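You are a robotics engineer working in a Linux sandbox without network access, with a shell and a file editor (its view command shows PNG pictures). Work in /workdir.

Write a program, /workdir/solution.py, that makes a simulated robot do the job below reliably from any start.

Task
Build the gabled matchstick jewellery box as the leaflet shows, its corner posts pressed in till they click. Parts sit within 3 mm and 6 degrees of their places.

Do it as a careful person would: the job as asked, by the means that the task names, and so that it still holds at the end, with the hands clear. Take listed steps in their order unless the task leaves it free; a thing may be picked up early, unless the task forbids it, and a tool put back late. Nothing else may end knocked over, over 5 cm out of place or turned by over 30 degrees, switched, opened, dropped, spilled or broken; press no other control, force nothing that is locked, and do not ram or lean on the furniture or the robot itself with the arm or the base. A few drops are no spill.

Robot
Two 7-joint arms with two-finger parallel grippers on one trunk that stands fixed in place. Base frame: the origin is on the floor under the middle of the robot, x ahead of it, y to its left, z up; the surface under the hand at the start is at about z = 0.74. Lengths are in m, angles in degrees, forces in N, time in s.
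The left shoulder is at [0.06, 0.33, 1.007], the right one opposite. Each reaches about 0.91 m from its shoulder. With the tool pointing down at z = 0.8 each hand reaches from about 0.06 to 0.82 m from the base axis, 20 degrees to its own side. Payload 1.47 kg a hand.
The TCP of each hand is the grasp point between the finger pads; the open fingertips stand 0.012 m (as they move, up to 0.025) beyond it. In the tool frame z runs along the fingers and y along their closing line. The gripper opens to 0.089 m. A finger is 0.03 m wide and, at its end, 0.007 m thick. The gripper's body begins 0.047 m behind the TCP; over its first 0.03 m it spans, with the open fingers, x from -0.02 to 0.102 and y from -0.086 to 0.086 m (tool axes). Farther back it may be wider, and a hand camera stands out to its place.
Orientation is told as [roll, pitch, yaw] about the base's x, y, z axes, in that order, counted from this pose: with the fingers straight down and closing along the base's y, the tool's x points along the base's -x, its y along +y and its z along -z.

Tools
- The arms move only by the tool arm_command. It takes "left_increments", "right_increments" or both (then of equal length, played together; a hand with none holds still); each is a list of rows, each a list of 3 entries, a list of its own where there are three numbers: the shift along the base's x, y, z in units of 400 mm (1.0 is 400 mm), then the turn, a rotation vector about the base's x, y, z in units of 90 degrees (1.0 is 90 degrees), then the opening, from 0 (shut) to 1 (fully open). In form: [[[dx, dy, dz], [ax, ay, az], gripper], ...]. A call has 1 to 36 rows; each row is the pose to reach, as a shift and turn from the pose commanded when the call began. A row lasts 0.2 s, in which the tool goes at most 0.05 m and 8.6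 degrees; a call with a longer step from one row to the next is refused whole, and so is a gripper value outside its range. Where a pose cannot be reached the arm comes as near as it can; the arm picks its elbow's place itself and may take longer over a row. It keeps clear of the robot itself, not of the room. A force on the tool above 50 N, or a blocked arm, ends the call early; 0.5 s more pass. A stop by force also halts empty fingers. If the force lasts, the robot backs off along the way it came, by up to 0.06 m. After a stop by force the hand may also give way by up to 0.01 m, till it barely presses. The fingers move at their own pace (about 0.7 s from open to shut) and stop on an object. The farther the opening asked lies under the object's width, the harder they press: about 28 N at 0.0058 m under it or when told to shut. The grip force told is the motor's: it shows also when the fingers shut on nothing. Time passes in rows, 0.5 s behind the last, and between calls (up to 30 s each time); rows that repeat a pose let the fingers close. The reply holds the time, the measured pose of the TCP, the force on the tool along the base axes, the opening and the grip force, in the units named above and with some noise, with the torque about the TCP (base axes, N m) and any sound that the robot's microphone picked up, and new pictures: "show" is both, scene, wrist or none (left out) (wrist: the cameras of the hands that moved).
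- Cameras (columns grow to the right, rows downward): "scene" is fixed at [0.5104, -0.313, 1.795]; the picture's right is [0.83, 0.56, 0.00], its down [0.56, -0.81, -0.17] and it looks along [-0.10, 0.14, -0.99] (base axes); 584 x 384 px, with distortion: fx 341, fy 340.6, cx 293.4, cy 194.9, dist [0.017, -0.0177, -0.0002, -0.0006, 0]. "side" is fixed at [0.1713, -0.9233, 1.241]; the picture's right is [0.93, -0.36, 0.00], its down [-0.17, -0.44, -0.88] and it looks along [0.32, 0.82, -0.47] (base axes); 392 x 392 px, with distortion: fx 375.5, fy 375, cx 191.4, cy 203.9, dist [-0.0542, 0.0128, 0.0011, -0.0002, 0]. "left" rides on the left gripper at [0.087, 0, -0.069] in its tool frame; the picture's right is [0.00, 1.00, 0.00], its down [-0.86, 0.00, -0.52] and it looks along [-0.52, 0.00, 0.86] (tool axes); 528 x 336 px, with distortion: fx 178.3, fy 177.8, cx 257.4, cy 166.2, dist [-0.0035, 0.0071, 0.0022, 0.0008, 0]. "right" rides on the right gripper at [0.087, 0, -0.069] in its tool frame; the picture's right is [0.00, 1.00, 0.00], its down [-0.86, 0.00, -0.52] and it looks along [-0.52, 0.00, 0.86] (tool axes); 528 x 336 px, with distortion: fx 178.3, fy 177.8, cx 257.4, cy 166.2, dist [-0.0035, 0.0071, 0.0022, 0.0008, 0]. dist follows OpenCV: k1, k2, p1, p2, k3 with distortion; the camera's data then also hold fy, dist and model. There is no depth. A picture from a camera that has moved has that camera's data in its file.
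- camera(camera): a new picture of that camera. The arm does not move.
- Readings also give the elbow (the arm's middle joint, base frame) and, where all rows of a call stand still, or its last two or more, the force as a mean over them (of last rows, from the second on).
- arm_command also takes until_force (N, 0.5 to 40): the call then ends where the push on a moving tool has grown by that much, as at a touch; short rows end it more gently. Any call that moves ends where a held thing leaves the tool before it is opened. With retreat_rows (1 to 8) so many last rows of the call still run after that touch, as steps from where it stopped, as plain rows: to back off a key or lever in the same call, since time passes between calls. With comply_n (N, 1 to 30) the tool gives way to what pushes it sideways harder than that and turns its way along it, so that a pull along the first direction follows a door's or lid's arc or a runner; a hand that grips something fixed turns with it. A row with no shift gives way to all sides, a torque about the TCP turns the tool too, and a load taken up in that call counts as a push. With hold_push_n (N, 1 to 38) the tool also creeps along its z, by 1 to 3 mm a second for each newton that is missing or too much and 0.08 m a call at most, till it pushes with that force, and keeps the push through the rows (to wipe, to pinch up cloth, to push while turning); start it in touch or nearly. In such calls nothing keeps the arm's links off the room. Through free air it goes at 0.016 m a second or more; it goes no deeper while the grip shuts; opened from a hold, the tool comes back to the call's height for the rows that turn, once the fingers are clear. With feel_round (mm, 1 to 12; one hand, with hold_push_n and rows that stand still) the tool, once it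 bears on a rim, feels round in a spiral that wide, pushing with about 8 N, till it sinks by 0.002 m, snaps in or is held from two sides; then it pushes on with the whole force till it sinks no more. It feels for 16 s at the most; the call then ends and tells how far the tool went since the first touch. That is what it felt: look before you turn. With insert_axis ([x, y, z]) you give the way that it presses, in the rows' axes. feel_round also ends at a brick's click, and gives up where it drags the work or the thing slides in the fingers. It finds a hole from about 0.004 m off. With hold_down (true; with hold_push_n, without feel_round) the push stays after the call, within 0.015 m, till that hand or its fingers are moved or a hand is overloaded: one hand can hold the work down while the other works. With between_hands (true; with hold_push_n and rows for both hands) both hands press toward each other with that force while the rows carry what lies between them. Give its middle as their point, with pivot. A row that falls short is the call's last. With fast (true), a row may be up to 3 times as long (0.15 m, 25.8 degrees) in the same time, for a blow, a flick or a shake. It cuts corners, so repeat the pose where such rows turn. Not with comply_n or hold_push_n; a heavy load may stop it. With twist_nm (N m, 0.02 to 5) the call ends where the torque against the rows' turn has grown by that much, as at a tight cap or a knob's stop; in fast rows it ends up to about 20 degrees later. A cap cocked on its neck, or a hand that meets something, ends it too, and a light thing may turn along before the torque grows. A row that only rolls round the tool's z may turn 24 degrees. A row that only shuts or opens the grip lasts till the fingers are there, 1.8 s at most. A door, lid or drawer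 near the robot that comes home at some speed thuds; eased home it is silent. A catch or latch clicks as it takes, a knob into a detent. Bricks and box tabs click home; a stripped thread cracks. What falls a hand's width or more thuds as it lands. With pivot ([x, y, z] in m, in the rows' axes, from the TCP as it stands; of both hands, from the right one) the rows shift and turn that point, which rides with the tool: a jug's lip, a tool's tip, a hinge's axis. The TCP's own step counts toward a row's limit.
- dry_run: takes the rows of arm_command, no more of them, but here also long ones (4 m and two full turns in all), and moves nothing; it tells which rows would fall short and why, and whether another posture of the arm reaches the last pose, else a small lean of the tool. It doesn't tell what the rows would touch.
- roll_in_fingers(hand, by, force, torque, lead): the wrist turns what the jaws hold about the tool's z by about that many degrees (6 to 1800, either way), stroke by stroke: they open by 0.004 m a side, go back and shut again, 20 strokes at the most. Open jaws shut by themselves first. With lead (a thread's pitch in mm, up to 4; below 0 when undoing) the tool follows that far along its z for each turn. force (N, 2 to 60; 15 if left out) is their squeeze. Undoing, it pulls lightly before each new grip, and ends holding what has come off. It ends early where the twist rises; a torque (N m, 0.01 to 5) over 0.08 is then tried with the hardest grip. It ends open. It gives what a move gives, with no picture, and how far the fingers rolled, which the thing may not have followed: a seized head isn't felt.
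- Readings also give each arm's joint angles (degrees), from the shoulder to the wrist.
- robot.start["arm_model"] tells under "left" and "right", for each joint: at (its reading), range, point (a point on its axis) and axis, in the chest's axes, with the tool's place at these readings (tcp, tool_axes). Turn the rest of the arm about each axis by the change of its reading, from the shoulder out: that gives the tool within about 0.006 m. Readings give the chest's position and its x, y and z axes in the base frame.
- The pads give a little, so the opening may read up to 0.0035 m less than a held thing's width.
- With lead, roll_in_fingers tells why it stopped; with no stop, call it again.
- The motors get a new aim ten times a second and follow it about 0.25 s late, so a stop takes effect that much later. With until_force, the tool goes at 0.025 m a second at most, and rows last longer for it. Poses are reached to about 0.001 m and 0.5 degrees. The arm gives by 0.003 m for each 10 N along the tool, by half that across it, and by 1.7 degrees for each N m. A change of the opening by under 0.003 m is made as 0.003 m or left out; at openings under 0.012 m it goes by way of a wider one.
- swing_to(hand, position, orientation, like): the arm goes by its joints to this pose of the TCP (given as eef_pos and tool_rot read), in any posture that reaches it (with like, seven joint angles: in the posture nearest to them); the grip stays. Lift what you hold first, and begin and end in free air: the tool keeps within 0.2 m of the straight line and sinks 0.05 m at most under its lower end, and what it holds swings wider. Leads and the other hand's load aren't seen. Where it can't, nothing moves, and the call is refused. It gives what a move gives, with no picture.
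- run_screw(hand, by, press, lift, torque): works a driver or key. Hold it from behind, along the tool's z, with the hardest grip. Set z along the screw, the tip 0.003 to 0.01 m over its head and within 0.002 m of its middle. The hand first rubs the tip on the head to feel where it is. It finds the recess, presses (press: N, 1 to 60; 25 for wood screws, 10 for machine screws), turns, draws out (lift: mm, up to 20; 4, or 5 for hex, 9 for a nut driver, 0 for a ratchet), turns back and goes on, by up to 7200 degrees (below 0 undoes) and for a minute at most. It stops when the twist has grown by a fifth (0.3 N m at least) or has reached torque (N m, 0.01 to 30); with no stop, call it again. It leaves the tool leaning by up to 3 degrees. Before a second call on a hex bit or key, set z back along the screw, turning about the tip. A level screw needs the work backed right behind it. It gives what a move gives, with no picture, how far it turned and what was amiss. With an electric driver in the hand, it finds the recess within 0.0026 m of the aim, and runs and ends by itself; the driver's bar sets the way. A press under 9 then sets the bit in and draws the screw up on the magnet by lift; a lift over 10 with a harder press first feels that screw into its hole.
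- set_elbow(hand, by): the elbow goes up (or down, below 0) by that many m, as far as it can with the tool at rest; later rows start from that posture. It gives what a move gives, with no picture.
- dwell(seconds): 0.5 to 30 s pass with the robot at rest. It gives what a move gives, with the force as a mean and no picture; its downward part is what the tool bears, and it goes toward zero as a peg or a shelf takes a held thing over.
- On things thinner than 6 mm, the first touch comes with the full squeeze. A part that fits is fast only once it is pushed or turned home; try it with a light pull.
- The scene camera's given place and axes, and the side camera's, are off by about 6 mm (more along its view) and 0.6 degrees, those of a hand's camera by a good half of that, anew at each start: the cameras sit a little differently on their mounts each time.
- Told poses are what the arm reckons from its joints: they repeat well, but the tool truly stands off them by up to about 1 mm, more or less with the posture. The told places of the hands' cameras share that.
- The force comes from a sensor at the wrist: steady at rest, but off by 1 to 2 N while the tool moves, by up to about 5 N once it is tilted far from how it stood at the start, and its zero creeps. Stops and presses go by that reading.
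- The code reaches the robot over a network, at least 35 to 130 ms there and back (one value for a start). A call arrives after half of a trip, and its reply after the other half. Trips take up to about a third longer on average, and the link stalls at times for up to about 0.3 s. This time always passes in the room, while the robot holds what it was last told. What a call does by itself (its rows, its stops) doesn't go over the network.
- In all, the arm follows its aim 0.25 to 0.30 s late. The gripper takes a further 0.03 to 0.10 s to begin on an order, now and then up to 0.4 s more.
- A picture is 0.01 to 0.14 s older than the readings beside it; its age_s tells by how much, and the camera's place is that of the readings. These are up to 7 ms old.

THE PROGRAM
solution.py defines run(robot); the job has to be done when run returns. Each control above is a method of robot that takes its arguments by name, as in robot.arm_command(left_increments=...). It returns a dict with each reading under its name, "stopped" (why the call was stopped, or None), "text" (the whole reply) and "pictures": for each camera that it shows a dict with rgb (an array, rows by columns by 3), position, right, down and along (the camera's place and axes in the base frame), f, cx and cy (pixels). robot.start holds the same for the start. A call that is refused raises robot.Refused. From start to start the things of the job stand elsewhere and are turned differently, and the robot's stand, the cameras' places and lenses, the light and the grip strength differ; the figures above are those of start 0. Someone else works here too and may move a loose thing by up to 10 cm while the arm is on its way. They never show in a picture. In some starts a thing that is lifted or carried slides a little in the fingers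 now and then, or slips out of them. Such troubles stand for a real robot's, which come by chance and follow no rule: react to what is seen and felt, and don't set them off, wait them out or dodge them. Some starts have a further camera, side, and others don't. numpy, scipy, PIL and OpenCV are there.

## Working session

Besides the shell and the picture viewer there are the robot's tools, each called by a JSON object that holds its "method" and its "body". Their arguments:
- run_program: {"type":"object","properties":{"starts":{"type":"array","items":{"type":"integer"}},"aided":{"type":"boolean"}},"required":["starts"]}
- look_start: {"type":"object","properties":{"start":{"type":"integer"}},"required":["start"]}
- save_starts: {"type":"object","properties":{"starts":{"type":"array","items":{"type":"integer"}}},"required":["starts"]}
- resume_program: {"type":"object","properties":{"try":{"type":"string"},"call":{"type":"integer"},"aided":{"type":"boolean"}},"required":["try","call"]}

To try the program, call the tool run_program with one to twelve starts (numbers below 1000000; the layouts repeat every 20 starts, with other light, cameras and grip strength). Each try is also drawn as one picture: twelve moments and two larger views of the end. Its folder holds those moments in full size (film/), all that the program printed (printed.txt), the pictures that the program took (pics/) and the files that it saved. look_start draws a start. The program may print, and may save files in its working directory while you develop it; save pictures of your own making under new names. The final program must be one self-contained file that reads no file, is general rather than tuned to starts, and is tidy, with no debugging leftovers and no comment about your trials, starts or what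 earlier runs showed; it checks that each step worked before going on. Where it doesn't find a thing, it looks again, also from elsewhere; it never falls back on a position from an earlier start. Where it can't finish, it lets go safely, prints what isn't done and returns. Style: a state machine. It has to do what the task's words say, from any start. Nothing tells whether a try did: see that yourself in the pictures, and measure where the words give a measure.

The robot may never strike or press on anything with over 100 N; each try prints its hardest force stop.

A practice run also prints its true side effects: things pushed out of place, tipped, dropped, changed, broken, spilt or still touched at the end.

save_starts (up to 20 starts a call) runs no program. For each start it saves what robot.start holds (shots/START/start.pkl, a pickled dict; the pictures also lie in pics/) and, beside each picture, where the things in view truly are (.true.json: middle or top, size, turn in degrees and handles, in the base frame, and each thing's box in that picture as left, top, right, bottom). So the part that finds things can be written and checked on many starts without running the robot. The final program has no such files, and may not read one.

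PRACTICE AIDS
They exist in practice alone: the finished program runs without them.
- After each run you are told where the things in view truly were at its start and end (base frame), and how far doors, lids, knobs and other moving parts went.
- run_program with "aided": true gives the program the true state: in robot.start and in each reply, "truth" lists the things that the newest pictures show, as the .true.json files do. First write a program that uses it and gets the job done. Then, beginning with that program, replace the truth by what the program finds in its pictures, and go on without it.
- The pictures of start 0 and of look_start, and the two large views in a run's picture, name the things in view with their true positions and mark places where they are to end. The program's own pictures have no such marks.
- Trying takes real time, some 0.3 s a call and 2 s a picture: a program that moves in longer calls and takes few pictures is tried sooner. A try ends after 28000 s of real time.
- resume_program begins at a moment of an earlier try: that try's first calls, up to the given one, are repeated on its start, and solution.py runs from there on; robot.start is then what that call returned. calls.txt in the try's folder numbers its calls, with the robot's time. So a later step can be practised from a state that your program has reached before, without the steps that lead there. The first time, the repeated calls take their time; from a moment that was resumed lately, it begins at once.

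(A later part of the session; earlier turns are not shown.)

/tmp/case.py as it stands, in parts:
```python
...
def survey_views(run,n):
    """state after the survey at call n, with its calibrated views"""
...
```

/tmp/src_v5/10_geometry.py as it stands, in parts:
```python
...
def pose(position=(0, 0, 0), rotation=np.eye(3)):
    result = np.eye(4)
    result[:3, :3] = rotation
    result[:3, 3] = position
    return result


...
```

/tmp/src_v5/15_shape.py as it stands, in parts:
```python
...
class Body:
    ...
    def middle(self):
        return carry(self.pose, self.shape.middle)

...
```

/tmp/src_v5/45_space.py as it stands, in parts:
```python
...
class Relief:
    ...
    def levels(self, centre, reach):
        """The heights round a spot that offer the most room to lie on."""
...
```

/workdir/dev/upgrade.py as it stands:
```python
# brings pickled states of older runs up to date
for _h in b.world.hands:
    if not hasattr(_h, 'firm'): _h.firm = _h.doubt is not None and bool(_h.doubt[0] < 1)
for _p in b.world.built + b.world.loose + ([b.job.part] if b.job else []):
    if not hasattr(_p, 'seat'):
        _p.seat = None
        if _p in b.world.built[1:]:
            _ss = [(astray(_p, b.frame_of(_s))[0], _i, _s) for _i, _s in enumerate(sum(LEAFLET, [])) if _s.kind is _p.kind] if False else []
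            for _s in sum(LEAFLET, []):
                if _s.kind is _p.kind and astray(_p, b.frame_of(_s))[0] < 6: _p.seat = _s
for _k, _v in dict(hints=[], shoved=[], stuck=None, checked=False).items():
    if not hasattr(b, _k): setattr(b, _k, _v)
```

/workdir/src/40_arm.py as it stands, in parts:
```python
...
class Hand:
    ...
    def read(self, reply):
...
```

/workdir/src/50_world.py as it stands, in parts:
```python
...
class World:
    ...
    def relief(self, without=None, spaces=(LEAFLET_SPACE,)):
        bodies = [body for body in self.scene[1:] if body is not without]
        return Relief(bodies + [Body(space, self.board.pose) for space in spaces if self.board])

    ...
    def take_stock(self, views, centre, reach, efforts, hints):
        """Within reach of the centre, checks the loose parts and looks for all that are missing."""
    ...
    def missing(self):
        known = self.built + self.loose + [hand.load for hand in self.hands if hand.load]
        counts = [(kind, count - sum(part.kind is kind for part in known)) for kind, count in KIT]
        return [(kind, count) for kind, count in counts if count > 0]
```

View /workdir/v/a.png

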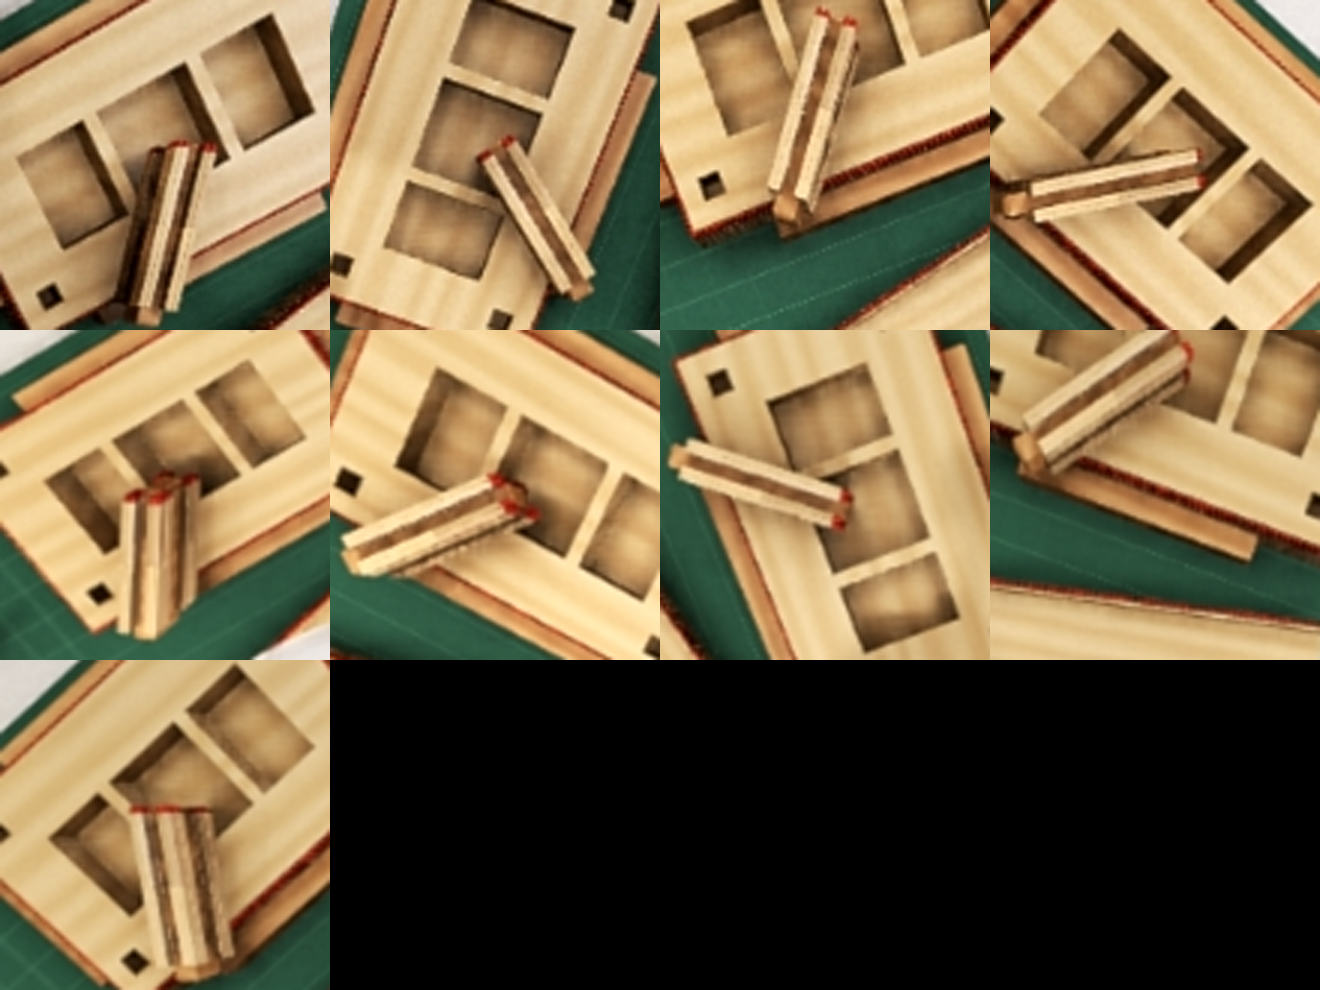

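```bash
cd /workdir && cat src/20_parts.py; cat src/30_vision.py
```

```text
# --------------------------------------------------------------------------
# The kit. Each part is drawn as it sits in the box, with y along the box.
# --------------------------------------------------------------------------

class Kind(Shape):
    """A sort of part.

    likes:   rotation vectors that, about its middle, leave it the same
    twins:   moves after which it looks much the same, but is not
    rests:   rotation vectors that lay it as it can lie, the usual way first
    pinches: where the fingers can take it: closing axis, the solid they press on, a point to aim at,
             and the frame of these if it is not the part's own
    stroke:  how far it goes straight down into its seat
    """

    def __init__(self, name, solids, likes=(), twins=(), rests=(), pinches=(), stroke=0.0, rack=None):
        super().__init__(solids, spacing=3.0)
        self.name, self.stroke, self.rack = name, stroke, rack
        self.pinches = [(*pinch, np.eye(4))[:4] for pinch in pinches]
        self.likes = np.array([pose(self.middle - turn(v) @ self.middle, turn(v)) for v in [(0, 0, 0), *likes]])
        self.twins = np.array([np.eye(4), *twins])
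        self.rests = [turn(v) for v in [(0, 0, 0), *rests]]


class Part(Body):
    def __init__(self, kind, frame):
        super().__init__(kind, frame)
        self.kind = kind
        self.vague = False
        self.seat = None

    @property
    def flat(self):
        """Whether it lies level, the usual way up."""
        return (self.pose @ self.kind.likes)[:, 2, 2].max() > 0.998

    @property
    def level(self):
        """Whether it lies level on any of its sides."""
        return max((self.pose @ self.kind.likes)[:, 2, :3].dot(rest[2]).max() for rest in self.kind.rests) > 0.998


def rack(length, slot, width, height):
    return Shape(repeated([box(length + 5, (slot, width), (0, height), BEECH),
                           box((length + 0.7, length + 5), slot, (0, height), BEECH)], 180))


def base_kind():
    body = (-16, 0)
    ends = [box(58.7, (85.2, 96.1), body, WOOD), box(37.3, (74.8, 85.2), body, WOOD),
            box(25.5, (64.6, 74.8), body, WOOD), box(25.5, (22.4, 29.3), body, WOOD),
            box(60.3, (96.1, 97.7), (-3.5, -0.4), RED), box(60.3, (96.1, 97.7), (-16, -3.5), WOOD),
            box(58.7, (74.8, 85.2), (-16, -9.5), DARK), box(36.4, (98.3, 110.3), (-16, -7), BEECH)]
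    sides = [box((25.5, 58.7), 74.8, body, WOOD), *mirrored([box((47.7, 58.7), (74.8, 85.2), body, WOOD)], 1),
             box((58.7, 60.3), 96.1, (-3.5, -0.4), RED), box((58.7, 60.3), 96.1, (-16, -3.5), WOOD),
             box((60.7, 72.6), 58.8, (-16, -7), BEECH)]
    return Kind("base", repeated(ends + sides, 180) + [box(25.5, 64.6, (-16, -10), WOOD)], likes=[EZ * 180])


def post_kind():
    corner = (3.25, 8.9)
    solids = repeated([box(corner, corner, (0, 71.3), WOOD), box(corner, corner, (71.3, 74.2), RED)], 90, 180, 270)
    solids += [box(5, 5, (0, 73.4), WALNUT), box(5, 5, (73.4, 74.4), BEECH), box(4.85, 4.85, (-7.8, 0), WALNUT),
               Solid(*[[(s, s, z), (-s, s, z), (-s, -s, z), (s, -s, z)] for s, z in ((4.85, -7.8), (3.7, -9))], WALNUT)]
    return Kind("post", solids, likes=[EZ * 90, EZ * 180, EZ * 270], rests=[EX * 90],
                pinches=[(0, box(9, 9, (0, 72), WOOD), (0, 0, 52))], stroke=9,
                rack=Shape([box(14.3, 26, (-10, 0), BEECH)]))


def wall_kind(name, length):
    solids = [box(length, 2.5, zs, paint) for zs, paint in (((0, 3), RED), ((3, 71.6), WOOD), ((71.6, 74.6), RED))]
    face, whole = box(length, 2.5, (3, 72), WOOD), box(length, 2.5, (0, 74.6), WOOD)
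    pinches = [(1, face, (x * length, 0, 58)) for x in (0, 0.3, 0.6)] + [(1, face, (length - 8, 0, z)) for z in (37, 60)]
    pinches += [(2, whole, (0, 0, 37))]
    pinches += [(2, whole, (35, 0, 37))] if length > 40 else [(0, whole, (0, 0, z)) for z in (37, 54)]
    return Kind(name, solids, likes=[EX * 180, EY * 180, EZ * 180], rests=[EX * 90], pinches=pinches, stroke=75,
                rack=rack(length, 3.2, 9.3, 11.7))


def dish_kind():
    solids = [box(22.7, 14.7, (0, 1), WOOD), box(22.7, 14.7, (1, 8.2), BLUE)]
    for zs, paint in (((0, 20.6), WOOD), ((20.6, 23.5), BLUE)):
        solids += repeated([box((22.7, 24.9), 16.9, zs, paint), box(22.7, (14.7, 16.9), zs, paint)], 180)
    body = box(25, 17, (0, 23), WOOD)
    return Kind("dish", solids, likes=[EZ * 180], rests=[EX * 90, EY * 90, EX * 180],
                pinches=[(0, body, (0, 0, 16)), (1, body, (0, 0, 16))], stroke=10)


def cushion_kind():
    body = box(25, 22, (0, 19.8), WALNUT)
    return Kind("cushion", [body, box(22.5, 19.5, (19.8, 22.4), VELVET)], likes=[EZ * 180],
                rests=[EX * 90, EY * 90, EX * 180], pinches=[(0, body, (0, 0, 16)), (1, body, (0, 0, 16))], stroke=10)


def lid_kind():
    handle = box(7, 27.5, (5, 32.7), BEECH)
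    halves = [box((64, 65.7), 98.3, (0, 10), WOOD), box((65.7, 67.9), 98.3, (0, 8), WOOD),
              box((65.7, 67.9), 98.3, (8, 10.9), RED),
              box(30, (64.8, 68.7), (5, 12.5), BEECH), box(30, (79.1, 83), (5, 12.5), BEECH)]
    return Kind("lid", [box(64, 98.3, (0, 5), WOOD), box(39.2, 70.2, (-4, 0), WOOD), handle] + repeated(halves, 180),
                likes=[EZ * 180], rests=[EY * 155], stroke=4,
                pinches=[(0, handle, (0, 0, 20)), (2, box((62, 68), 60, (0, 10.5), WOOD), (64, 0, 5.2))])


def gable_kind():
    fan = (1.9, 4.6)
    backing = [(-56.2, 0), (56.2, 0), (56.2, 2.8), (0, 42.3), (-56.2, 2.8)]
    solids = [prism([(-63.4, 0), (63.4, 0), (63.4, 6.5), (0, 50.8), (-63.4, 6.5)], 1, fan, WOOD),
              prism(backing, 1, (-4.6, 1.9), WOOD),
              *mirrored([prism([(63.4, 6.5), (63.4, 9), (0, 53.3), (0, 50.8)], 1, fan, RED)], 0)]
    pinches = [(1, prism(backing, 1, (-4.7, 4.7), WOOD), (x, 0, 28 - abs(x) / 3)) for x in (0, 30, -30)]
    pinches += [(2, box(8, 4.7, (0, height), WOOD), (0, 0, height / 2)) for height in (53, 42)]
    return Kind("gable", solids, twins=[placed(y=6.5, yaw=180)], rests=[EX * 90, EX * -90], pinches=pinches,
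                stroke=7.5, rack=rack(63.4, 5.2, 11.3, 8.9))


def roof_kind():
    dormer = prism([(18.6, 4.9), (6.7, 21.5), (-19.5, 4.9)], 1, (-11.9, 11.9), WOOD)
    solids = [box(32.8, 74.3, (0, 4.9), WOOD), dormer, box((4.2, 7.7), 11.9, (20, 22.2), RED),
              *mirrored([box((32.8, 36.1), 74.3, (0, 4.9), RED)], 0)]
    pinches = [(1, dormer, (3, 0, 12))] + [(0, box(36, 74, (0, 4.9), WOOD), (0, y, 2.5)) for y in (0, 45, -45)]
    twins = [placed(yaw=180), pose(EZ * 4.9, turn(EX * 180)), pose(EZ * 4.9, turn(EY * 180))]
    return Kind("roof panel", solids, twins=twins, rests=[EX * 166, EX * -166], pinches=pinches, stroke=9)


def ridge_kind():
    fin, blade = box(3.5, 73.6, (8.8, 24.7), WOOD), box((-7, 2.3), 73, 1.7, WOOD)
    halves = [prism([(1.5, 8.5), (9.8, 2.7), (9.8, 6.1), (1.5, 11.9)], 1, (-73.6, 73.6), WOOD),
              prism([(9.8, 2.7), (11.8, 1.8), (11.8, 4.7), (9.8, 6.1)], 1, (-73.6, 73.6), RED),
              box((9.5, 9.8), 0.15, (0.3, 0.6), WOOD), cone((2.5, 2.5), (24.7, 34.7), BEECH, (0, 58))]
    pinches = [(0, fin, (0, y, 19)) for y in (0, 30)]
    pinches += [(2, blade, (-3, y, 0), pose((9.8, 0, 4), turn(EY * 35))) for y in (30, -30)]
    return Kind("ridge", [fin] + repeated(halves, 180), likes=[EZ * 180], rests=[EY * 107], pinches=pinches, stroke=6)


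def finial_kind():
    outline = [(7.9, 0), (7.9, 10.6), (5.7, 14.3), (6.1, 16.9), (1, 23)]
    solids = [cone(*zip(*pair), RED) for pair in zip(outline, outline[1:])]
    return Kind("finial", solids, likes=[EZ * yaw for yaw in range(15, 360, 15)], rests=[EX * 90],
                pinches=[(1, box(2, 7.8, (1, 10.6), RED), (0, 0, 7)), (2, box(2, 2, (0, 23), RED), (0, 0, 11.5))],
                stroke=10)


BASE, POST, DISH, CUSHION, LID = base_kind(), post_kind(), dish_kind(), cushion_kind(), lid_kind()
LONG_WALL, END_WALL = wall_kind("long wall", 74.4), wall_kind("end wall", 36.9)
GABLE, ROOF, RIDGE, FINIAL = gable_kind(), roof_kind(), ridge_kind(), finial_kind()


class Seat:
    """The place of a part on the part that carries it."""

    def __init__(self, kind, carrier, place):
        self.kind, self.carrier, self.place = kind, carrier, place

    @property
    def step(self):
        return next(number for number, seats in enumerate(LEAFLET) if self in seats)


def pair(kind, carrier, place):
    return [Seat(kind, carrier, placed(yaw=yaw) @ place) for yaw in (0, 180)]


LEAFLET = (pair(POST, BASE, placed(42.5, 80)) + pair(POST, BASE, placed(42.5, -80)),
           pair(DISH, BASE, placed(0, 47, -10)) + [Seat(CUSHION, BASE, placed(0, 0, -10))],
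           pair(LONG_WALL, BASE, placed(42.5, 0, 0, 90)),
           pair(END_WALL, BASE, placed(0, 80)),
           [Seat(LID, BASE, placed(z=75))],
           pair(GABLE, LID, placed(0, 73.9, 5)),
           pair(ROOF, LID, pose((30.5, 0, 26.3), turn(EY * 35))),
           [Seat(RIDGE, LID, placed(z=44.9))],
           pair(FINIAL, RIDGE, placed(0, 58, 24.7)))

TABLE_HEIGHT, BOARD_HEIGHT = 740.0, 751.0
PLAIN_BOARD = Shape([box(160, 410, (-1, 0), GREEN), box(160, 410, (-11, -1), WOOD)], spacing=8.0)
BOARD = Shape(PLAIN_BOARD.solids, [[(x, -400, 0), (x, 400, 0)] for x in range(-150, 151, 20)]
              + [[(-150, y, 0), (150, y, 0)] for y in range(-400, 401, 20)], spacing=8.0)
TABLE_TOP = Shape([box((-200, 600), 620, (-40, -11), TABLE)])
LEAFLET_SPACE = Shape([prism([(190, 0), (190, 20), (330, 260), (480, 260), (480, 0)], 1, (-400, 400), NOTHING)])
OFF_TABLE = Shape([box((-700, -195), 1000, (-11, 20), NOTHING),
                   *mirrored([box(700, (590, 1000), (-11, 20), NOTHING)], 1)])
UNSEEN_SPACE = Shape([box(220, 480, (0, 100), NOTHING)])


# --------------------------------------------------------------------------
# Pictures: drawing the models, matching their edges, fitting poses.
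# --------------------------------------------------------------------------

CONTRAST = np.array([[1.0, -1.0, 0.0], [0.3, 0.3, -0.6], [0.15, 0.15, 0.15]], np.float32)
PROFILE = np.arange(-11, 12) * 0.5
WINDOW = slice(4, 18)


class View:
    """A picture with its camera. Pixel places are those of an ideal pinhole, from the axis."""

    def __init__(self, picture, mount=np.eye(4)):
        axes = np.column_stack([picture[k] for k in ("right", "down", "along")])
        self.told = pose(np.array(picture["position"]) * 1000, Rotation.from_matrix(axes).as_matrix())
        self.pose = self.told @ mount
        self.rgb = np.asarray(picture["rgb"], np.float32)
        self.f = float(picture["f"])
        self.scale = np.array([self.f, picture.get("fy", self.f)])
        self.centre = np.array([picture["cx"], picture["cy"]], float)
        self.dist = np.array(picture.get("dist", np.zeros(5)), float)
        self.hands = []

    @property
    def eye(self):
        return self.pose[:3, 3]

    def grid(self):
        return np.stack(np.meshgrid(*[np.arange(n) for n in self.rgb.shape[1::-1]]), -1) - self.centre

    def project(self, points):
        local = (points - self.eye) @ self.pose[:3, :3]
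        depth = local[..., 2]
        return self.f * local[..., :2] / np.maximum(depth, 1.0)[..., None], depth

    def rays(self, places):
        return np.concatenate([places / self.f, np.ones_like(places[..., :1])], -1) @ self.pose[:3, :3].T

    def pixels(self, places):
        x, y = places[..., 0] / self.f, places[..., 1] / self.f
        k1, k2, p1, p2, k3 = self.dist
        r2 = np.minimum(x * x + y * y, 4.0)
        radial = 1 + r2 * (k1 + r2 * (k2 + r2 * k3))
        bent = np.stack([x * radial + 2 * p1 * x * y + p2 * (r2 + 2 * x * x),
                         y * radial + p1 * (r2 + 2 * y * y) + 2 * p2 * x * y], -1)
        return bent * self.scale + self.centre

    def inside(self, places, margin=0.0):
        pixels = self.pixels(places)
        return np.all((pixels > margin) & (pixels < np.array(self.rgb.shape[1::-1]) - 1 - margin), -1)

    def colours(self, places):
        """Colours at a two-dimensional array of places."""
        return cv2.remap(self.rgb, self.pixels(places).astype(np.float32), None, cv2.INTER_CUBIC,
                         borderMode=cv2.BORDER_REPLICATE)


def draw(view, places, bodies):
    """What the models put at these places: colour, depth, index of the body and paint."""
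    flat = places.reshape(-1, 2)
    rays = view.rays(flat)
    depth = np.full(len(flat), np.inf)
    owner = np.full(len(flat), -1)
    paint = np.full(len(flat), NOTHING)
    upward = np.zeros(len(flat))
    order = np.argsort(flat[:, 0])
    columns = flat[order, 0]
    for index, body in enumerate(bodies):
        rotation = body.pose[:3, :3]
        eye = (view.eye - body.pose[:3, 3]) @ rotation
        shape = body.shape
        spots, depths = view.project(carry(body.pose, shape.corners))
        lows, highs = np.minimum.reduceat(spots, shape.starts), np.maximum.reduceat(spots, shape.starts)
        cut = np.minimum.reduceat(depths, shape.starts) < 1
        lows[cut], highs[cut] = -np.inf, np.inf
        begins, ends = np.searchsorted(columns, lows[:, 0]), np.searchsorted(columns, highs[:, 0])
        for k in np.flatnonzero((ends > begins) & (np.maximum.reduceat(depths, shape.starts) > 1)):
            chosen = order[begins[k]:ends[k]]
            rows = flat[chosen, 1]
            chosen = chosen[(rows >= lows[k, 1]) & (rows <= highs[k, 1])]
            if not len(chosen):
                continue
            solid = shape.solids[k]
            normals = solid.normals @ rotation.T
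            slope = normals @ rays[chosen].T
            meet = (solid.offsets - solid.normals @ eye)[:, None] / np.where(slope == 0, 1e-12, slope)
            entries = np.where(slope < 0, meet, -np.inf)
            entry = entries.max(0)
            hit = (entry < np.where(slope < 0, np.inf, meet).min(0)) & (entry > 0) & (entry < depth[chosen])
            chosen = chosen[hit]
            depth[chosen], owner[chosen], paint[chosen] = entry[hit], index, solid.paint
            upward[chosen] = normals[entries[:, hit].argmax(0), 2]
    light = np.clip(upward, 0, 1)[:, None]
    points = view.eye + rays * np.minimum(depth, 2000)[:, None]
    shadow = sum(np.exp(-np.sum((points - carry(hand.pose, -10 * EZ)) ** 2, 1) / 42 ** 2) for hand in view.hands)
    sky = 1 - 0.85 * np.clip(shadow, 0, 1)[..., None]
    colour = (light * sky * LIT[paint] + (1 - light) * (0.6 + 0.4 * sky) * SHADED[paint]).astype(np.float32)
    size = places.shape[:-1]
    return colour.reshape(size + (3,)), depth.reshape(size), owner.reshape(size), paint.reshape(size)


def edge_samples(view, body, spacing):
    """Points along the edges of a body that face the camera, about evenly spread in the picture."""
    shape = body.shape
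    eye = carry(inverse(body.pose), view.eye)
    facing = shape.edge_normals @ eye > shape.edge_offsets
    usable = np.where(shape.edge_smooth, facing[:, 0] != facing[:, 1], facing.any(1))
    ends = carry(body.pose, shape.edge_ends)
    middles = carry(body.pose, shape.edge_ends.mean(1))
    lengths = np.linalg.norm(ends[:, 1] - ends[:, 0], axis=1)
    pitch = spacing * np.maximum(np.linalg.norm(middles - view.eye, axis=1), 60) / view.f
    counts = np.maximum(np.round(lengths / pitch), 1).astype(int) * usable
    edge = np.repeat(np.arange(len(counts)), counts)
    share = (np.arange(len(edge)) - np.repeat(np.cumsum(counts) - counts, counts) + 0.5) / counts[edge]
    along = ends[edge, 1] - ends[edge, 0]
    points = ends[edge, 0] + share[:, None] * along
    places, depth = view.project(points)
    tangent = view.project(points + unit(along) * 0.1)[0] - places
    keep = (depth > 15) & view.inside(places, 6) & (np.linalg.norm(tangent, axis=1) * depth / view.f > 0.025)
    return edge[keep], share[keep], points[keep], places[keep], depth[keep], unit(tangent[keep])


def match_edges(view, body, bodies, reach, spacing):
    """Finds the body's edges in the picture, up to `reach` pixels from where they are expected."""
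    edge, share, points, places, depth, tangent = edge_samples(view, body, spacing)
    keep = draw(view, places, bodies)[1] > depth - 0.7
    edge, share, points, places, tangent = [a[keep] for a in (edge, share, points, places, tangent)]
    if not len(edge):
        return None
    normal = tangent[:, ::-1] * (1, -1)
    colour, _, owner, paint = draw(view, places[:, None] + (PROFILE[:, None] + 0.25) * normal[:, None], bodies)
    line = body.shape.edge_line[edge]
    colour[line, 10:12] += GRID_LINE
    lit = view.colours(places[:, None] + PROFILE[WINDOW, None] * normal[:, None]).mean((1, 2))
    colour *= np.clip(1.3 * lit / colour[:, WINDOW].mean((1, 2)), 0.2, 1)[:, None, None]
    expected = cv2.GaussianBlur(colour, (9, 1), 2.0, borderType=cv2.BORDER_REPLICATE) @ CONTRAST.T
    expected = np.diff(expected, axis=1)[:, WINDOW] * np.hanning(16)[1:-1, None] ** 0.5
    strength = np.linalg.norm(expected, axis=(1, 2))
    own_step = np.linalg.norm((colour[:, 11] - colour[:, 10]) @ CONTRAST.T, axis=1)
    keep = np.where(line, (paint == GREEN).all(1), own_step > 12) & (paint[:, WINDOW] != HAND).all(1)
    keep &= (owner[:, 10:12] == bodies.index(body)).any(1)
    edge, share, points, places, tangent, normal, expected, strength, line = [
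        a[keep] for a in (edge, share, points, places, tangent, normal, expected, strength, line)]
    if not len(edge):
        return None
    half = int(reach * 2)
    across = (np.arange(-7 - half, 8 + half)[:, None] * 0.5 + 0.25) * normal[:, None]
    seen = np.mean([view.colours(places[:, None] + across + t * tangent[:, None]) for t in (-1.3, 0, 1.3)], 0)
    slopes = np.lib.stride_tricks.sliding_window_view(np.diff(seen @ CONTRAST.T, axis=1), 14, axis=1)
    response = np.einsum("nsck,nkc->ns", slopes, expected) / strength[:, None]
    energy = np.sqrt(np.einsum("nsck,k->ns", slopes ** 2, np.hanning(16)[1:-1]))
    likeness = response / np.hypot(energy, np.where(line, 0.5, 0.15 * strength + 1.0)[:, None])
    peak = (response[:, 1:-1] >= response[:, :-2]) & (response[:, 1:-1] > response[:, 2:])
    nearness = 1 - 0.15 * (np.arange(1 - half, half) / half) ** 2
    merit = np.where(peak, likeness[:, 1:-1] * nearness, -1)
    rows, best = np.arange(len(edge)), merit.argmax(1) + 1
    before, top, after = [response[rows, best + k] for k in (-1, 0, 1)]
    shift = (best - half + 0.5 * (before - after) / np.minimum(before - 2 * top + after, -1e-6)) * 0.5
    weight = np.clip((merit.max(1) - 0.5) / 0.35, 0, 1)
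    shift[weight == 0] = 0
    return dict(view=view, body=body, edge=edge, share=share, points=carry(inverse(body.pose), points),
                normal=normal, target=np.sum(places * normal, 1) + shift, weight=weight)


def misfit(match):
    """Distances in pixels between the model's edges and those found, and their slopes by a world shift."""
    view = match["view"]
    points = carry(match["body"].pose, match["points"])
    places, depth = view.project(points)
    along = np.sum(places * match["normal"], 1)
    slope = np.c_[view.f * match["normal"], -along] / depth[:, None] @ view.pose[:3, :3].T
    return along - match["target"], slope, points


class Unknown:
    """A rigid move of some bodies or views, in the axes of a frame, with its expected spread."""

    def __init__(self, movers, spread, frame=None):
        self.movers = movers
        self.frames = [m.pose.copy() if frame is None else frame.copy() for m in movers]
        self.spread = np.array(spread, float)
        self.step = np.zeros(6)
        self.error = self.spread.copy()

    def slopes(self, match, slope, points):
        result = np.zeros((len(points), 6))
        for mover, frame in zip(self.movers, self.frames):
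            if mover is match["body"] or mover is match["view"]:
                moment = np.cross(points - carry(frame, self.step[:3]), slope) * np.pi / 180
                result += np.c_[slope @ frame[:3, :3], moment @ frame[:3, :3]] * (1 if mover is match["body"] else -1)
        return result

    def advance(self, change):
        before = twist(self.step)
        self.step = np.r_[self.step[:3] + change[:3], turn_of(turn(change[3:]) @ before[:3, :3])]
        for mover, frame in zip(self.movers, self.frames):
            mover.pose = trued(frame @ twist(self.step) @ inverse(before) @ inverse(frame) @ mover.pose)


def adjust(matches, unknowns, scale):
    """Moves the unknowns till the matched edges fit; `scale` is the misfit in pixels that counts as stray."""
    for tolerance in scale * np.array([2.0, 1.4, 1.0, 1.0]):
        spread = np.concatenate([u.spread for u in unknowns])
        normal = np.diag(spread ** -2.0)
        pull = np.concatenate([u.step for u in unknowns]) / spread ** 2
        for match in matches:
            residual, slope, points = misfit(match)
            jacobian = np.hstack([u.slopes(match, slope, points) for u in unknowns])
            crowd = np.bincount(match["edge"])[match["edge"]]
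            weight = match["weight"] / (1 + (residual / tolerance) ** 2) ** 2 / (0.4 ** 2 + crowd * 0.12 ** 2)
            normal += jacobian.T @ (jacobian * weight[:, None])
            pull += jacobian.T @ (residual * weight)
        covariance = np.linalg.inv(normal)
        for unknown, change, error in zip(unknowns, np.split(-covariance @ pull, len(unknowns)),
                                          np.split(np.sqrt(np.diag(covariance)), len(unknowns))):
            unknown.advance(change)
            unknown.error = error


def fit(views, targets, bodies, unknowns, reaches, settled=()):
    """Fits the unknowns to the edges of the targets and to matches made before; returns the last matches."""
    matches = []
    for reach in reaches:
        matches = [match_edges(view, body, bodies + view.hands, reach, body.shape.spacing)
                   for view in views for body in targets]
        matches = [m for m in matches if m is not None]
        adjust(matches + list(settled), unknowns, 0.3 * reach)
    return matches


def support(matches, body):
    """The share and the number of the body's edge samples that lie on edges in the pictures."""
    good = [(m["weight"] > 0.3) & (np.abs(misfit(m)[0]) < 0.9) for m in matches if m["body"] is body]
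    good = np.concatenate(good) if good else np.zeros(0, bool)
    return good.sum() / max(len(good), 1), int(good.sum())




def evidence(matches, body):
    """The number of the body's edge samples that were found, less a part of those that were not."""
    share, count = support(matches, body)
    return count - 0.45 * count * (1 / share - 1) if count else -np.inf
```

```bash
cd /workdir && cat dev/trace.py | head -120; cat dev/replay.py
```

```text
# ---- development only ----
import time, pickle, os, sys
np.set_printoptions(precision=2, suppress=True, linewidth=200)
_T0 = time.time(); _N = [0]; _LOG = open('log.txt', 'w', buffering=1); _CALLS = [0]
def LOG(*a): print(*a, file=_LOG)
def _extra(text):
    return [l for l in text.split('\n') if not any(k in l for k in ('_eef_pos', '_tool_rot', '_contact_force', '_moment', '_width', '_grasp_force', '_joint angles', '_elbow', 'chest ', 'clock:', 'joints allow', 'mean force'))]
def _overlay(view, matches, part, scale=3):
    im = cv2.resize(view.rgb.astype(np.uint8)[:, :, ::-1], None, fx=scale, fy=scale, interpolation=cv2.INTER_CUBIC)
    for m in matches:
        if m['view'] is not view: continue
        r, _, P = misfit(m); pl = view.project(P)[0]
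        a = (view.pixels(pl) + 0.5) * scale - 0.5
        for p, w, rr in zip(a, m['weight'], r):
            col = (255, 0, 255) if w < 0.3 else ((255, 255, 0) if m['body'] is not part else (0, 255, 0)) if abs(rr) < 0.9 else (0, 255, 255)
            cv2.circle(im, tuple(np.round(p * 16).astype(int)), 16, col, -1, cv2.LINE_AA, 4)
    c = view.pixels(view.project(part.middle)[0]) * scale
    x0 = int(np.clip(c[0] - 300, 0, im.shape[1] - 600)); y0 = int(np.clip(c[1] - 250, 0, im.shape[0] - 500))
    return im[y0:y0 + 500, x0:x0 + 600]
def _save(tag, views, matches, part):
    _N[0] += 1
    name = '%03d_%s.jpg' % (_N[0], tag); cv2.imwrite(name, np.hstack([_overlay(v, matches, part) for v in views])); return name
_TRUTH = {}
_NAMES = {'cushion': 'ring cushion', 'dish': 'earring dish', 'lid': 'lid board', 'gable': 'gable end', 'post': 'corner post'}
def _true(part):
    ts = [t for t in _TRUTH.get('last', []) if t['name'] == _NAMES.get(part.kind.name, part.kind.name)]
    if not ts: return ''
    t = min(ts, key=lambda t: np.linalg.norm(np.array(t['centre']) * 1000 - part.middle))
    if np.linalg.norm(np.array(t['centre']) * 1000 - part.middle) > 40: return ''
    return 'true-seen %s tilt %s' % ((np.array(t['centre']) * 1000 - part.middle).round(1), t['tilt'])
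def TRACE(tag, *a):
    B = _TRUTH['builder']
    if isinstance(tag, Kind):
        if a[1] > 0.4 and 'VERBOSE' in globals(): LOG('      find', tag.name, 'merit %.2f share %.2f gain %.2f' % a[:3], a[3].middle.round(1), 'up', a[3].pose[2, :3])
    elif tag in ('pick', 'verify'):
        views, part, share, ref, col = a
        ms = [m for m in (match_edges(v, part, B.world.scene + v.hands, 2, 3) for v in views) if m]
        LOG('   ', tag, part.kind.name, 'share %.2f col %.2f' % (share, col), 'off', part.middle - carry(ref, part.kind.middle), turn_of(part.pose[:3, :3] @ ref[:3, :3].T), 'shift', B.job.hand.seen[:3, 3] - B.job.hand.tool[:3, 3], _true(part), _save(tag, views, ms, part))
    elif tag == 'measure':
        views, part, ms, slide = a; job = B.job
        LOG('    measure', 'share %.2f n %d' % support(ms, part), 'slide', slide.step.round(1), 'off', part.middle - carry(job.goal, part.kind.middle), turn_of(part.pose[:3, :3] @ job.goal[:3, :3].T), _true(part), _save(tag, views, ms, part))
    elif tag == 'insert':
        h = a[0]
        LOG('    insert h %.2f' % a[1], 'F', h.force, 'M', (h.wrench - h.zero)[3:], 'lat', ((h.seen @ h.in_hand)[:3, 3] - B.job.goal[:3, 3])[:2])
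    elif tag == 'closed':
        LOG('    closed w %.1f' % a[0].width, 'F', a[0].force, 'before', step_of(a[1]), 'after', step_of(a[2]))
    else:
        LOG('   ', tag, *a)
class _Spy:
    def __init__(self, robot): self._r = robot; self.start = robot.start; self.Refused = robot.Refused
    def __getattr__(self, name):
        f = getattr(self._r, name)
        def call(**k):
            try: r = f(**k)
            except self._r.Refused as e:
                LOG('      REFUSED', name, str(e)[:200]); raise
            _CALLS[0] += 1
            if name == 'swing_to' and np.abs(np.array(r[k['hand'] + '_joint angles']) - k['like']).max() > 15: LOG('      #%d SWINGDEV' % _CALLS[0], k['hand'], np.round(k['like']), np.round(r[k['hand'] + '_joint angles']))
            if r.get('truth'): _TRUTH['last'] = r['truth']
            ex = _extra(r['text']) if name != 'camera' else ''
            if ex or r['stopped']: LOG('      #%d' % _CALLS[0], name, (r['stopped'] or '')[:70], str([e for e in ex if e != r['stopped']])[:200])
            return r
        return call
def _shared():
    d = {k: v for k, v in globals().items() if isinstance(v, Shape)}
    d.update({'rack_' + k: v.rack for k, v in list(d.items()) if isinstance(v, Kind) and v.rack})
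    d.update({'seat%d_%d' % (i, j): s for i, st in enumerate(LEAFLET) for j, s in enumerate(st)})
    d.update({'class_' + k: v for k, v in globals().items() if isinstance(v, type) and v.__module__ == Builder.__module__})
    d['robot'] = _TRUTH['robot']
    return d
def _dump(b, name):
    ids = {id(v): k for k, v in _shared().items()}
    class P(pickle.Pickler):
        def persistent_id(self, o): return ids.get(id(o))
    for h in b.world.hands: h.reply = {k: h.reply[k] for k in ('text', 'stopped')}
    os.makedirs('st', exist_ok=True)
    with open('st/%d_%s.pkl' % (_CALLS[0], name), 'wb') as f: P(f).dump(b)
def _load(path):
    d = _shared()
    class U(pickle.Unpickler):
        def persistent_load(self, k): return d[k]
    return U(open(path, 'rb')).load()
def _wrap(name):
    f = getattr(Builder, name)
    def g(self):
        j = self.job
        info = ''
        if name == 'approach':
            ln = lambda t: np.degrees(np.arccos(np.clip(-t[2, 2], -1, 1)))
            info = '%s %s cost %.1f lean %.0f/%.0f w %.0f open %.0f/%.0f at %s to %s' % (j.part.kind.name, j.hand.name, j.plan.cost, ln(j.plan.pick @ j.plan.grip), ln(j.plan.put @ j.plan.grip), j.plan.width, j.plan.pick_opening, j.plan.put_opening, j.part.middle.round(0), j.goal[:3, 3].round(0))
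        if name == 'align': info = 'watchers %d' % len(j.watchers)
        if name == 'approach' and len(j.plans) > 1: info += ' RELAY'
        if name == 'approach' and j.seat is None: info += ' STOP'
        LOG('#%d %.0fs' % (_CALLS[0], time.time() - _T0), name, info)
        _dump(self, name)
        try: return f(self)
        except Hitch as e:
            LOG('    HITCH', e); raise
        except Exception:
            import traceback; LOG('    CRASH', traceback.format_exc()); raise
    g.__name__ = name
    setattr(Builder, name, g)
for _n in 'survey drag shove check inspect choose approach grasp hand_over abandon carry align enter insert press release verify finish recover give_up'.split():
    if hasattr(Builder, _n): _wrap(_n)
def run(robot):
    _TRUTH['robot'] = _Spy(robot)
    if 'RESUME' in globals():
        b = _load(RESUME); exec(open('/workdir/dev/upgrade.py').read(), globals(), dict(b=b)); n, state = os.path.basename(RESUME)[:-4].split('_', 1)
        _CALLS[0] = int(n); real = getattr(b, state)
        def first():
            del b.survey
            return real
        b.survey = first
    else:
        b = Builder(_TRUTH['robot'])
    _TRUTH['builder'] = b
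    if 'SETUP' in globals(): SETUP(b)
    b.run()
# offline access to the states and pictures of a dev run
exec(open('/workdir/dev/core.py').read())
import os
class FakeRobot:
    class Refused(Exception): pass
def _shared():
    d = {k: v for k, v in globals().items() if isinstance(v, Shape)}
    d.update({'rack_' + k: v.rack for k, v in list(d.items()) if isinstance(v, Kind) and v.rack})
    d.update({'seat%d_%d' % (i, j): s for i, st in enumerate(LEAFLET) for j, s in enumerate(st)})
    d.update({'class_' + k: v for k, v in globals().items() if isinstance(v, type)})
    d['robot'] = FakeRobot()
    return d
def states(run): return sorted((int(f.split('_')[0]), f[:-4].split('_',1)[1]) for f in os.listdir(f'/workdir/runs/{run}/st'))
def state(run, n, name):
    d = _shared()
    class U(pickle.Unpickler):
        def persistent_load(self, k): return d[k]
    b = U(open(f'/workdir/runs/{run}/st/{n}_{name}.pkl', 'rb')).load()
    exec(open('/workdir/dev/upgrade.py').read(), globals(), dict(b=b))
    return b
def shots(run):
    fs=[f for f in sorted(glob.glob(f'/workdir/runs/{run}/pics/*.png'),key=lambda f:int(os.path.basename(f).split('_')[0])) if '/000_' not in f]
    cam=[int(l.split()[0]) for l in open(f'/workdir/runs/{run}/calls.txt') if l.split()[-1]=='camera']
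    return dict(zip(cam[-len(fs):],fs))
def views_at(b, files):
    w=b.world; vs=[]
    for f in files:
        h=[h for h in w.hands if h.name in f][0]
        v=View(loadpic(f),h.mount); h.tool=v.told@inverse(h.camera); vs.append((h,v))
    for h,v in vs:
        v.hands=[Body(gripper(g.width).from_camera if g is h else gripper(g.width),g.tool) for g in w.hands]
    return [h for h,v in vs],[v for h,v in vs]
```

```bash
cd /workdir && cat > /tmp/c103.py <<'E'
exec(open('/tmp/case.py').read())
import pickle,time
b,vs=survey_views('028_start103',82)
w=b.world
log=[]
def TRACE(*a):
    if isinstance(a[0],Kind): log.append(a)
t=time.time()
w.take_stock(vs, w.board.pose[:3, 3], np.array([225, 530]), range(3), [])
print(time.time()-t, w.missing())
for k,merit,share,better,p in sorted(log,key=lambda e:-e[2])[:25]:
    print(k.name,round(merit,2),round(share,2),round(better,2),p.middle.round(),p.pose[:3,2].round(2))
print(w.relief(spaces=()).levels(w.board.pose[:3, 3], np.array([225, 530])))
E
python3 /tmp/c103.py
```

```text
31.049769639968872 [(<__main__.Kind object at 0x7f747e26e710>, 1)]
post -0.06 0.55 -0.44 [468. 272. 799.] [ 0.33 -0.3  -0.9 ]
post -0.05 0.54 -0.42 [474. 274. 782.] [ 0.17 -0.85 -0.49]
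post -0.06 0.52 -0.43 [424. 273. 792.] [-0.11  0.9   0.42]
post -0.19 0.49 -0.77 [618. 305. 830.] [-0.02 -1.    0.09]
post -0.05 0.49 -0.42 [423. 268. 799.] [ 0.19 -0.45 -0.87]
post -0.03 0.48 -0.38 [369. 274. 805.] [0.07 0.12 0.99]
post -0.1 0.45 -0.54 [373. 274. 809.] [-0. -0.  1.]
post -0.04 0.45 -0.4 [372. 271. 805.] [0.01 0.19 0.98]
post -0.13 0.44 -0.74 [618. 297. 827.] [ 0.02  0.99 -0.1 ]
post -0.12 0.43 -0.7 [618. 294. 827.] [ 0.01 -1.   -0.09]
post -0.04 0.42 -0.4 [471. 280. 791.] [-0.1   0.89  0.45]
post -0.08 0.39 -0.71 [371. 319. 808.] [0.04 0.11 0.99]
post -0.05 0.38 -0.47 [ 489. -250.  767.] [-0.99  0.05 -0.16]
post -0.12 0.36 -0.63 [372. 311. 809.] [0. 0. 1.]
post -0.11 0.34 -0.68 [372. 312. 804.] [-0.02 -0.06  1.  ]
post -0.11 0.33 -0.64 [370. 311. 809.] [0. 0. 1.]
post -0.03 0.31 -0.42 [ 488. -223.  770.] [-0.98  0.07 -0.18]
post -0.05 0.3 -0.55 [ 489. -249.  770.] [-0.97  0.02 -0.24]
post -0.01 0.3 -0.34 [ 592. -242.  776.] [ 0.7  -0.42 -0.58]
post -0.04 0.29 -0.51 [ 587. -244.  768.] [ 0.93 -0.3  -0.22]
post -0.02 0.28 -0.48 [ 486. -235.  778.] [-0.99  0.09 -0.11]
post -0.01 0.26 -0.4 [542. 330. 810.] [ 0.14 -0.02  0.99]
post -0.04 0.24 -0.7 [557. 311. 862.] [-0.3   0.49 -0.82]
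post -0.01 0.24 -0.35 [ 602. -215.  778.] [ 0.75 -0.18 -0.63]
post -0.02 0.24 -0.41 [ 621. -157.  771.] [ 0.54 -0.84  0.05]
[740.0, 751.0, 760.0, 767.0, 756.0, 826.0]
```

```bash
cd /workdir && cat src/10_geometry.py | grep -n "^def \|^class \|^[A-Z_, ]* = " ; cat src/15_shape.py | sed -n 1,59p; cat /tmp/sub.py; cat dev/core.py | head -40
```

```text
5:EX, EY, EZ = np.eye(3)
8:def unit(v):
12:def turn(vector):
17:def turn_of(rotation):
22:def pose(position=(0, 0, 0), rotation=np.eye(3)):
29:def placed(x=0.0, y=0.0, z=0.0, yaw=0.0):
33:def inverse(frame):
37:def trued(frame):
43:def carry(frame, points):
47:def carry_all(frames, points):
52:def raised(frame, height):
56:def twist(step):
61:def step_of(frame):
65:def gap(one, other):
71:class Solid:
125:def prism(outline, axis, span, paint):
130:def box(xs, ys, zs, paint):
136:def cone(radii, zs, paint, at=(0, 0), sides=16):
143:def repeated(solids, *yaws):
148:def mirrored(solids, axis):


class Shape:
    """A rigid thing made of convex solids, and of lines printed on it."""

    def __init__(self, solids, lines=(), spacing=4.0):
        self.solids = solids
        self.spacing = spacing
        self.corners = np.vstack([s.corners for s in solids])
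        self.starts = np.cumsum([0] + [len(s.corners) for s in solids[:-1]])
        lines = np.array(lines, float).reshape(-1, 2, 3)
        self.edge_ends = np.vstack([s.corners[s.edges] for s in solids] + [lines])
        self.edge_normals = np.vstack([s.normals[s.edge_faces] for s in solids] + [np.tile(EZ, (len(lines), 2, 1))])
        self.edge_offsets = np.einsum("efk,ek->ef", self.edge_normals, self.edge_ends[:, 0])
        self.edge_line = np.arange(len(self.edge_ends)) >= len(self.edge_ends) - len(lines)
        self.edge_smooth = (np.prod(self.edge_normals, 1).sum(1) > 0.8) & ~self.edge_line
        self.low, self.high = self.corners.min(0), self.corners.max(0)
        self.middle = (self.low + self.high) / 2

    def skin(self):
        return np.vstack([s.skin(7) for s in self.solids])

    def core(self):
        points = np.vstack([s.middle + 0.8 * (s.skin(5) - s.middle) for s in self.solids])
        return points[np.random.default_rng(0).permutation(len(points))[:300]]

    def holds(self, points, margin=0.0):
        """Which points lie in the thing or within the margin of it."""
        within = np.abs(points - self.middle) < (self.high - self.low) / 2 + margin
        result = within[..., 0] & within[..., 1] & within[..., 2]
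        near = points[result]
        result[result] = np.any([s.holds(near, margin) for s in self.solids], 0)
        return result


class Body:
    """A shape at a pose."""

    def __init__(self, shape, frame):
        self.shape, self.pose = shape, frame

    @property
    def middle(self):
        return carry(self.pose, self.shape.middle)

    @property
    def corners(self):
        return carry(self.pose, self.shape.corners)


# Paints, with their colours on faces that look up and on upright faces.
NOTHING, HAND, TABLE, GREEN, WOOD, BEECH, RED, BLUE, VELVET, WALNUT, DARK = range(11)
LIT = np.array([(160, 160, 162), (20, 20, 20), (215, 212, 208), (42, 100, 72), (225, 190, 135), (205, 150, 100),
                (160, 40, 30), (28, 55, 140), (125, 35, 45), (120, 78, 58), (45, 30, 15)], float)
SHADED = np.array([(160, 160, 162), (20, 20, 20), (150, 148, 145), (20, 55, 38), (125, 92, 50), (115, 70, 35),
                   (100, 22, 18), (15, 28, 85), (70, 15, 22), (48, 26, 14), (45, 30, 15)], float)
GRID_LINE = np.array([30, 45, 40], np.float32)
def sub(p,old,new):
    s=open(p).read(); assert s.count(old)==1,(p,old,s.count(old))
    open(p,'w').write(s.replace(old,new))
def between(p,a,b,new):
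    s=open(p).read(); i=s.index(a); j=s.index(b,i) if b else len(s)
    open(p,'w').write(s[:i]+new+s[j:])
import glob,json,sys,pickle,time
def TRACE(*a): pass
for _f in sorted(glob.glob('/workdir/src/*.py')):
    exec(compile(open(_f).read(),_f,'exec'))
np.set_printoptions(precision=2,suppress=True,linewidth=170)
def loadpic(path):
    c=json.load(open(path.replace('.png','.json')))
    c['rgb']=cv2.imread(path)[:,:,::-1].copy()
    return c
def overlay(view,matches,scale=3,crop=None,found=True):
    im=cv2.resize(view.rgb.astype(np.uint8)[:,:,::-1],None,fx=scale,fy=scale,interpolation=cv2.INTER_CUBIC)
    for m in matches:
        if m['view'] is not view: continue
        r,_,P=misfit(m);pl=view.project(P)[0]
        a=(view.pixels(pl)+0.5)*scale-0.5;b=(view.pixels(pl-r[:,None]*m['normal'])+0.5)*scale-0.5
        for p,q,w,rr in zip(a,b,m['weight'],r):
            col=(255,0,255) if w<0.3 else (255,255,0) if abs(rr)<0.9 else (0,255,255)
            cv2.circle(im,tuple(np.round(p*16).astype(int)),16,col,-1,cv2.LINE_AA,4)
            if w>=0.3 and found: cv2.line(im,tuple(np.round(p*16).astype(int)),tuple(np.round(q*16).astype(int)),col,1,cv2.LINE_AA,4)
    if crop: im=im[int(crop[1]*scale):int(crop[3]*scale),int(crop[0]*scale):int(crop[2]*scale)]
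    return im
def render(view,bodies,step=1):
    H,W=view.rgb.shape[:2]
    u,v=np.meshgrid(np.arange(0,W,step),np.arange(0,H,step))
    K=np.array([[view.scale[0],0,view.centre[0]],[0,view.scale[1],view.centre[1]],[0,0,1]])
    pl=cv2.undistortPoints(np.c_[u.ravel(),v.ravel()].astype(float)[:,None],K,view.dist).reshape(u.shape+(2,))*view.f
    return draw(view,pl,bodies)[0].astype(np.uint8)[:,:,::-1]
def tile(ims,cols,out='/workdir/v/a.png'):
    H=max(i.shape[0] for i in ims);W=max(i.shape[1] for i in ims)
    ims=[cv2.copyMakeBorder(np.ascontiguousarray(i),0,H-i.shape[0],0,W-i.shape[1],0) for i in ims]
    while len(ims)%cols: ims.append(np.zeros_like(ims[0]))
    cv2.imwrite(out,np.vstack([np.hstack(ims[r:r+cols]) for r in range(0,len(ims),cols)]))
def unproj(view,uv):
    K=np.array([[view.scale[0],0,view.centre[0]],[0,view.scale[1],view.centre[1]],[0,0,1]])
    return cv2.undistortPoints(np.array(uv,float).reshape(-1,1,2),K,view.dist).reshape(-1,2)*view.f
def onplane(view,uv,axis,val):
    d=view.rays(unproj(view,uv));return view.eye+d*((val-view.eye[axis])/d[:,axis])[:,None]
def tri(obs):
    A=np.zeros((3,3));b=np.zeros(3)
    for v,uv in obs:
```

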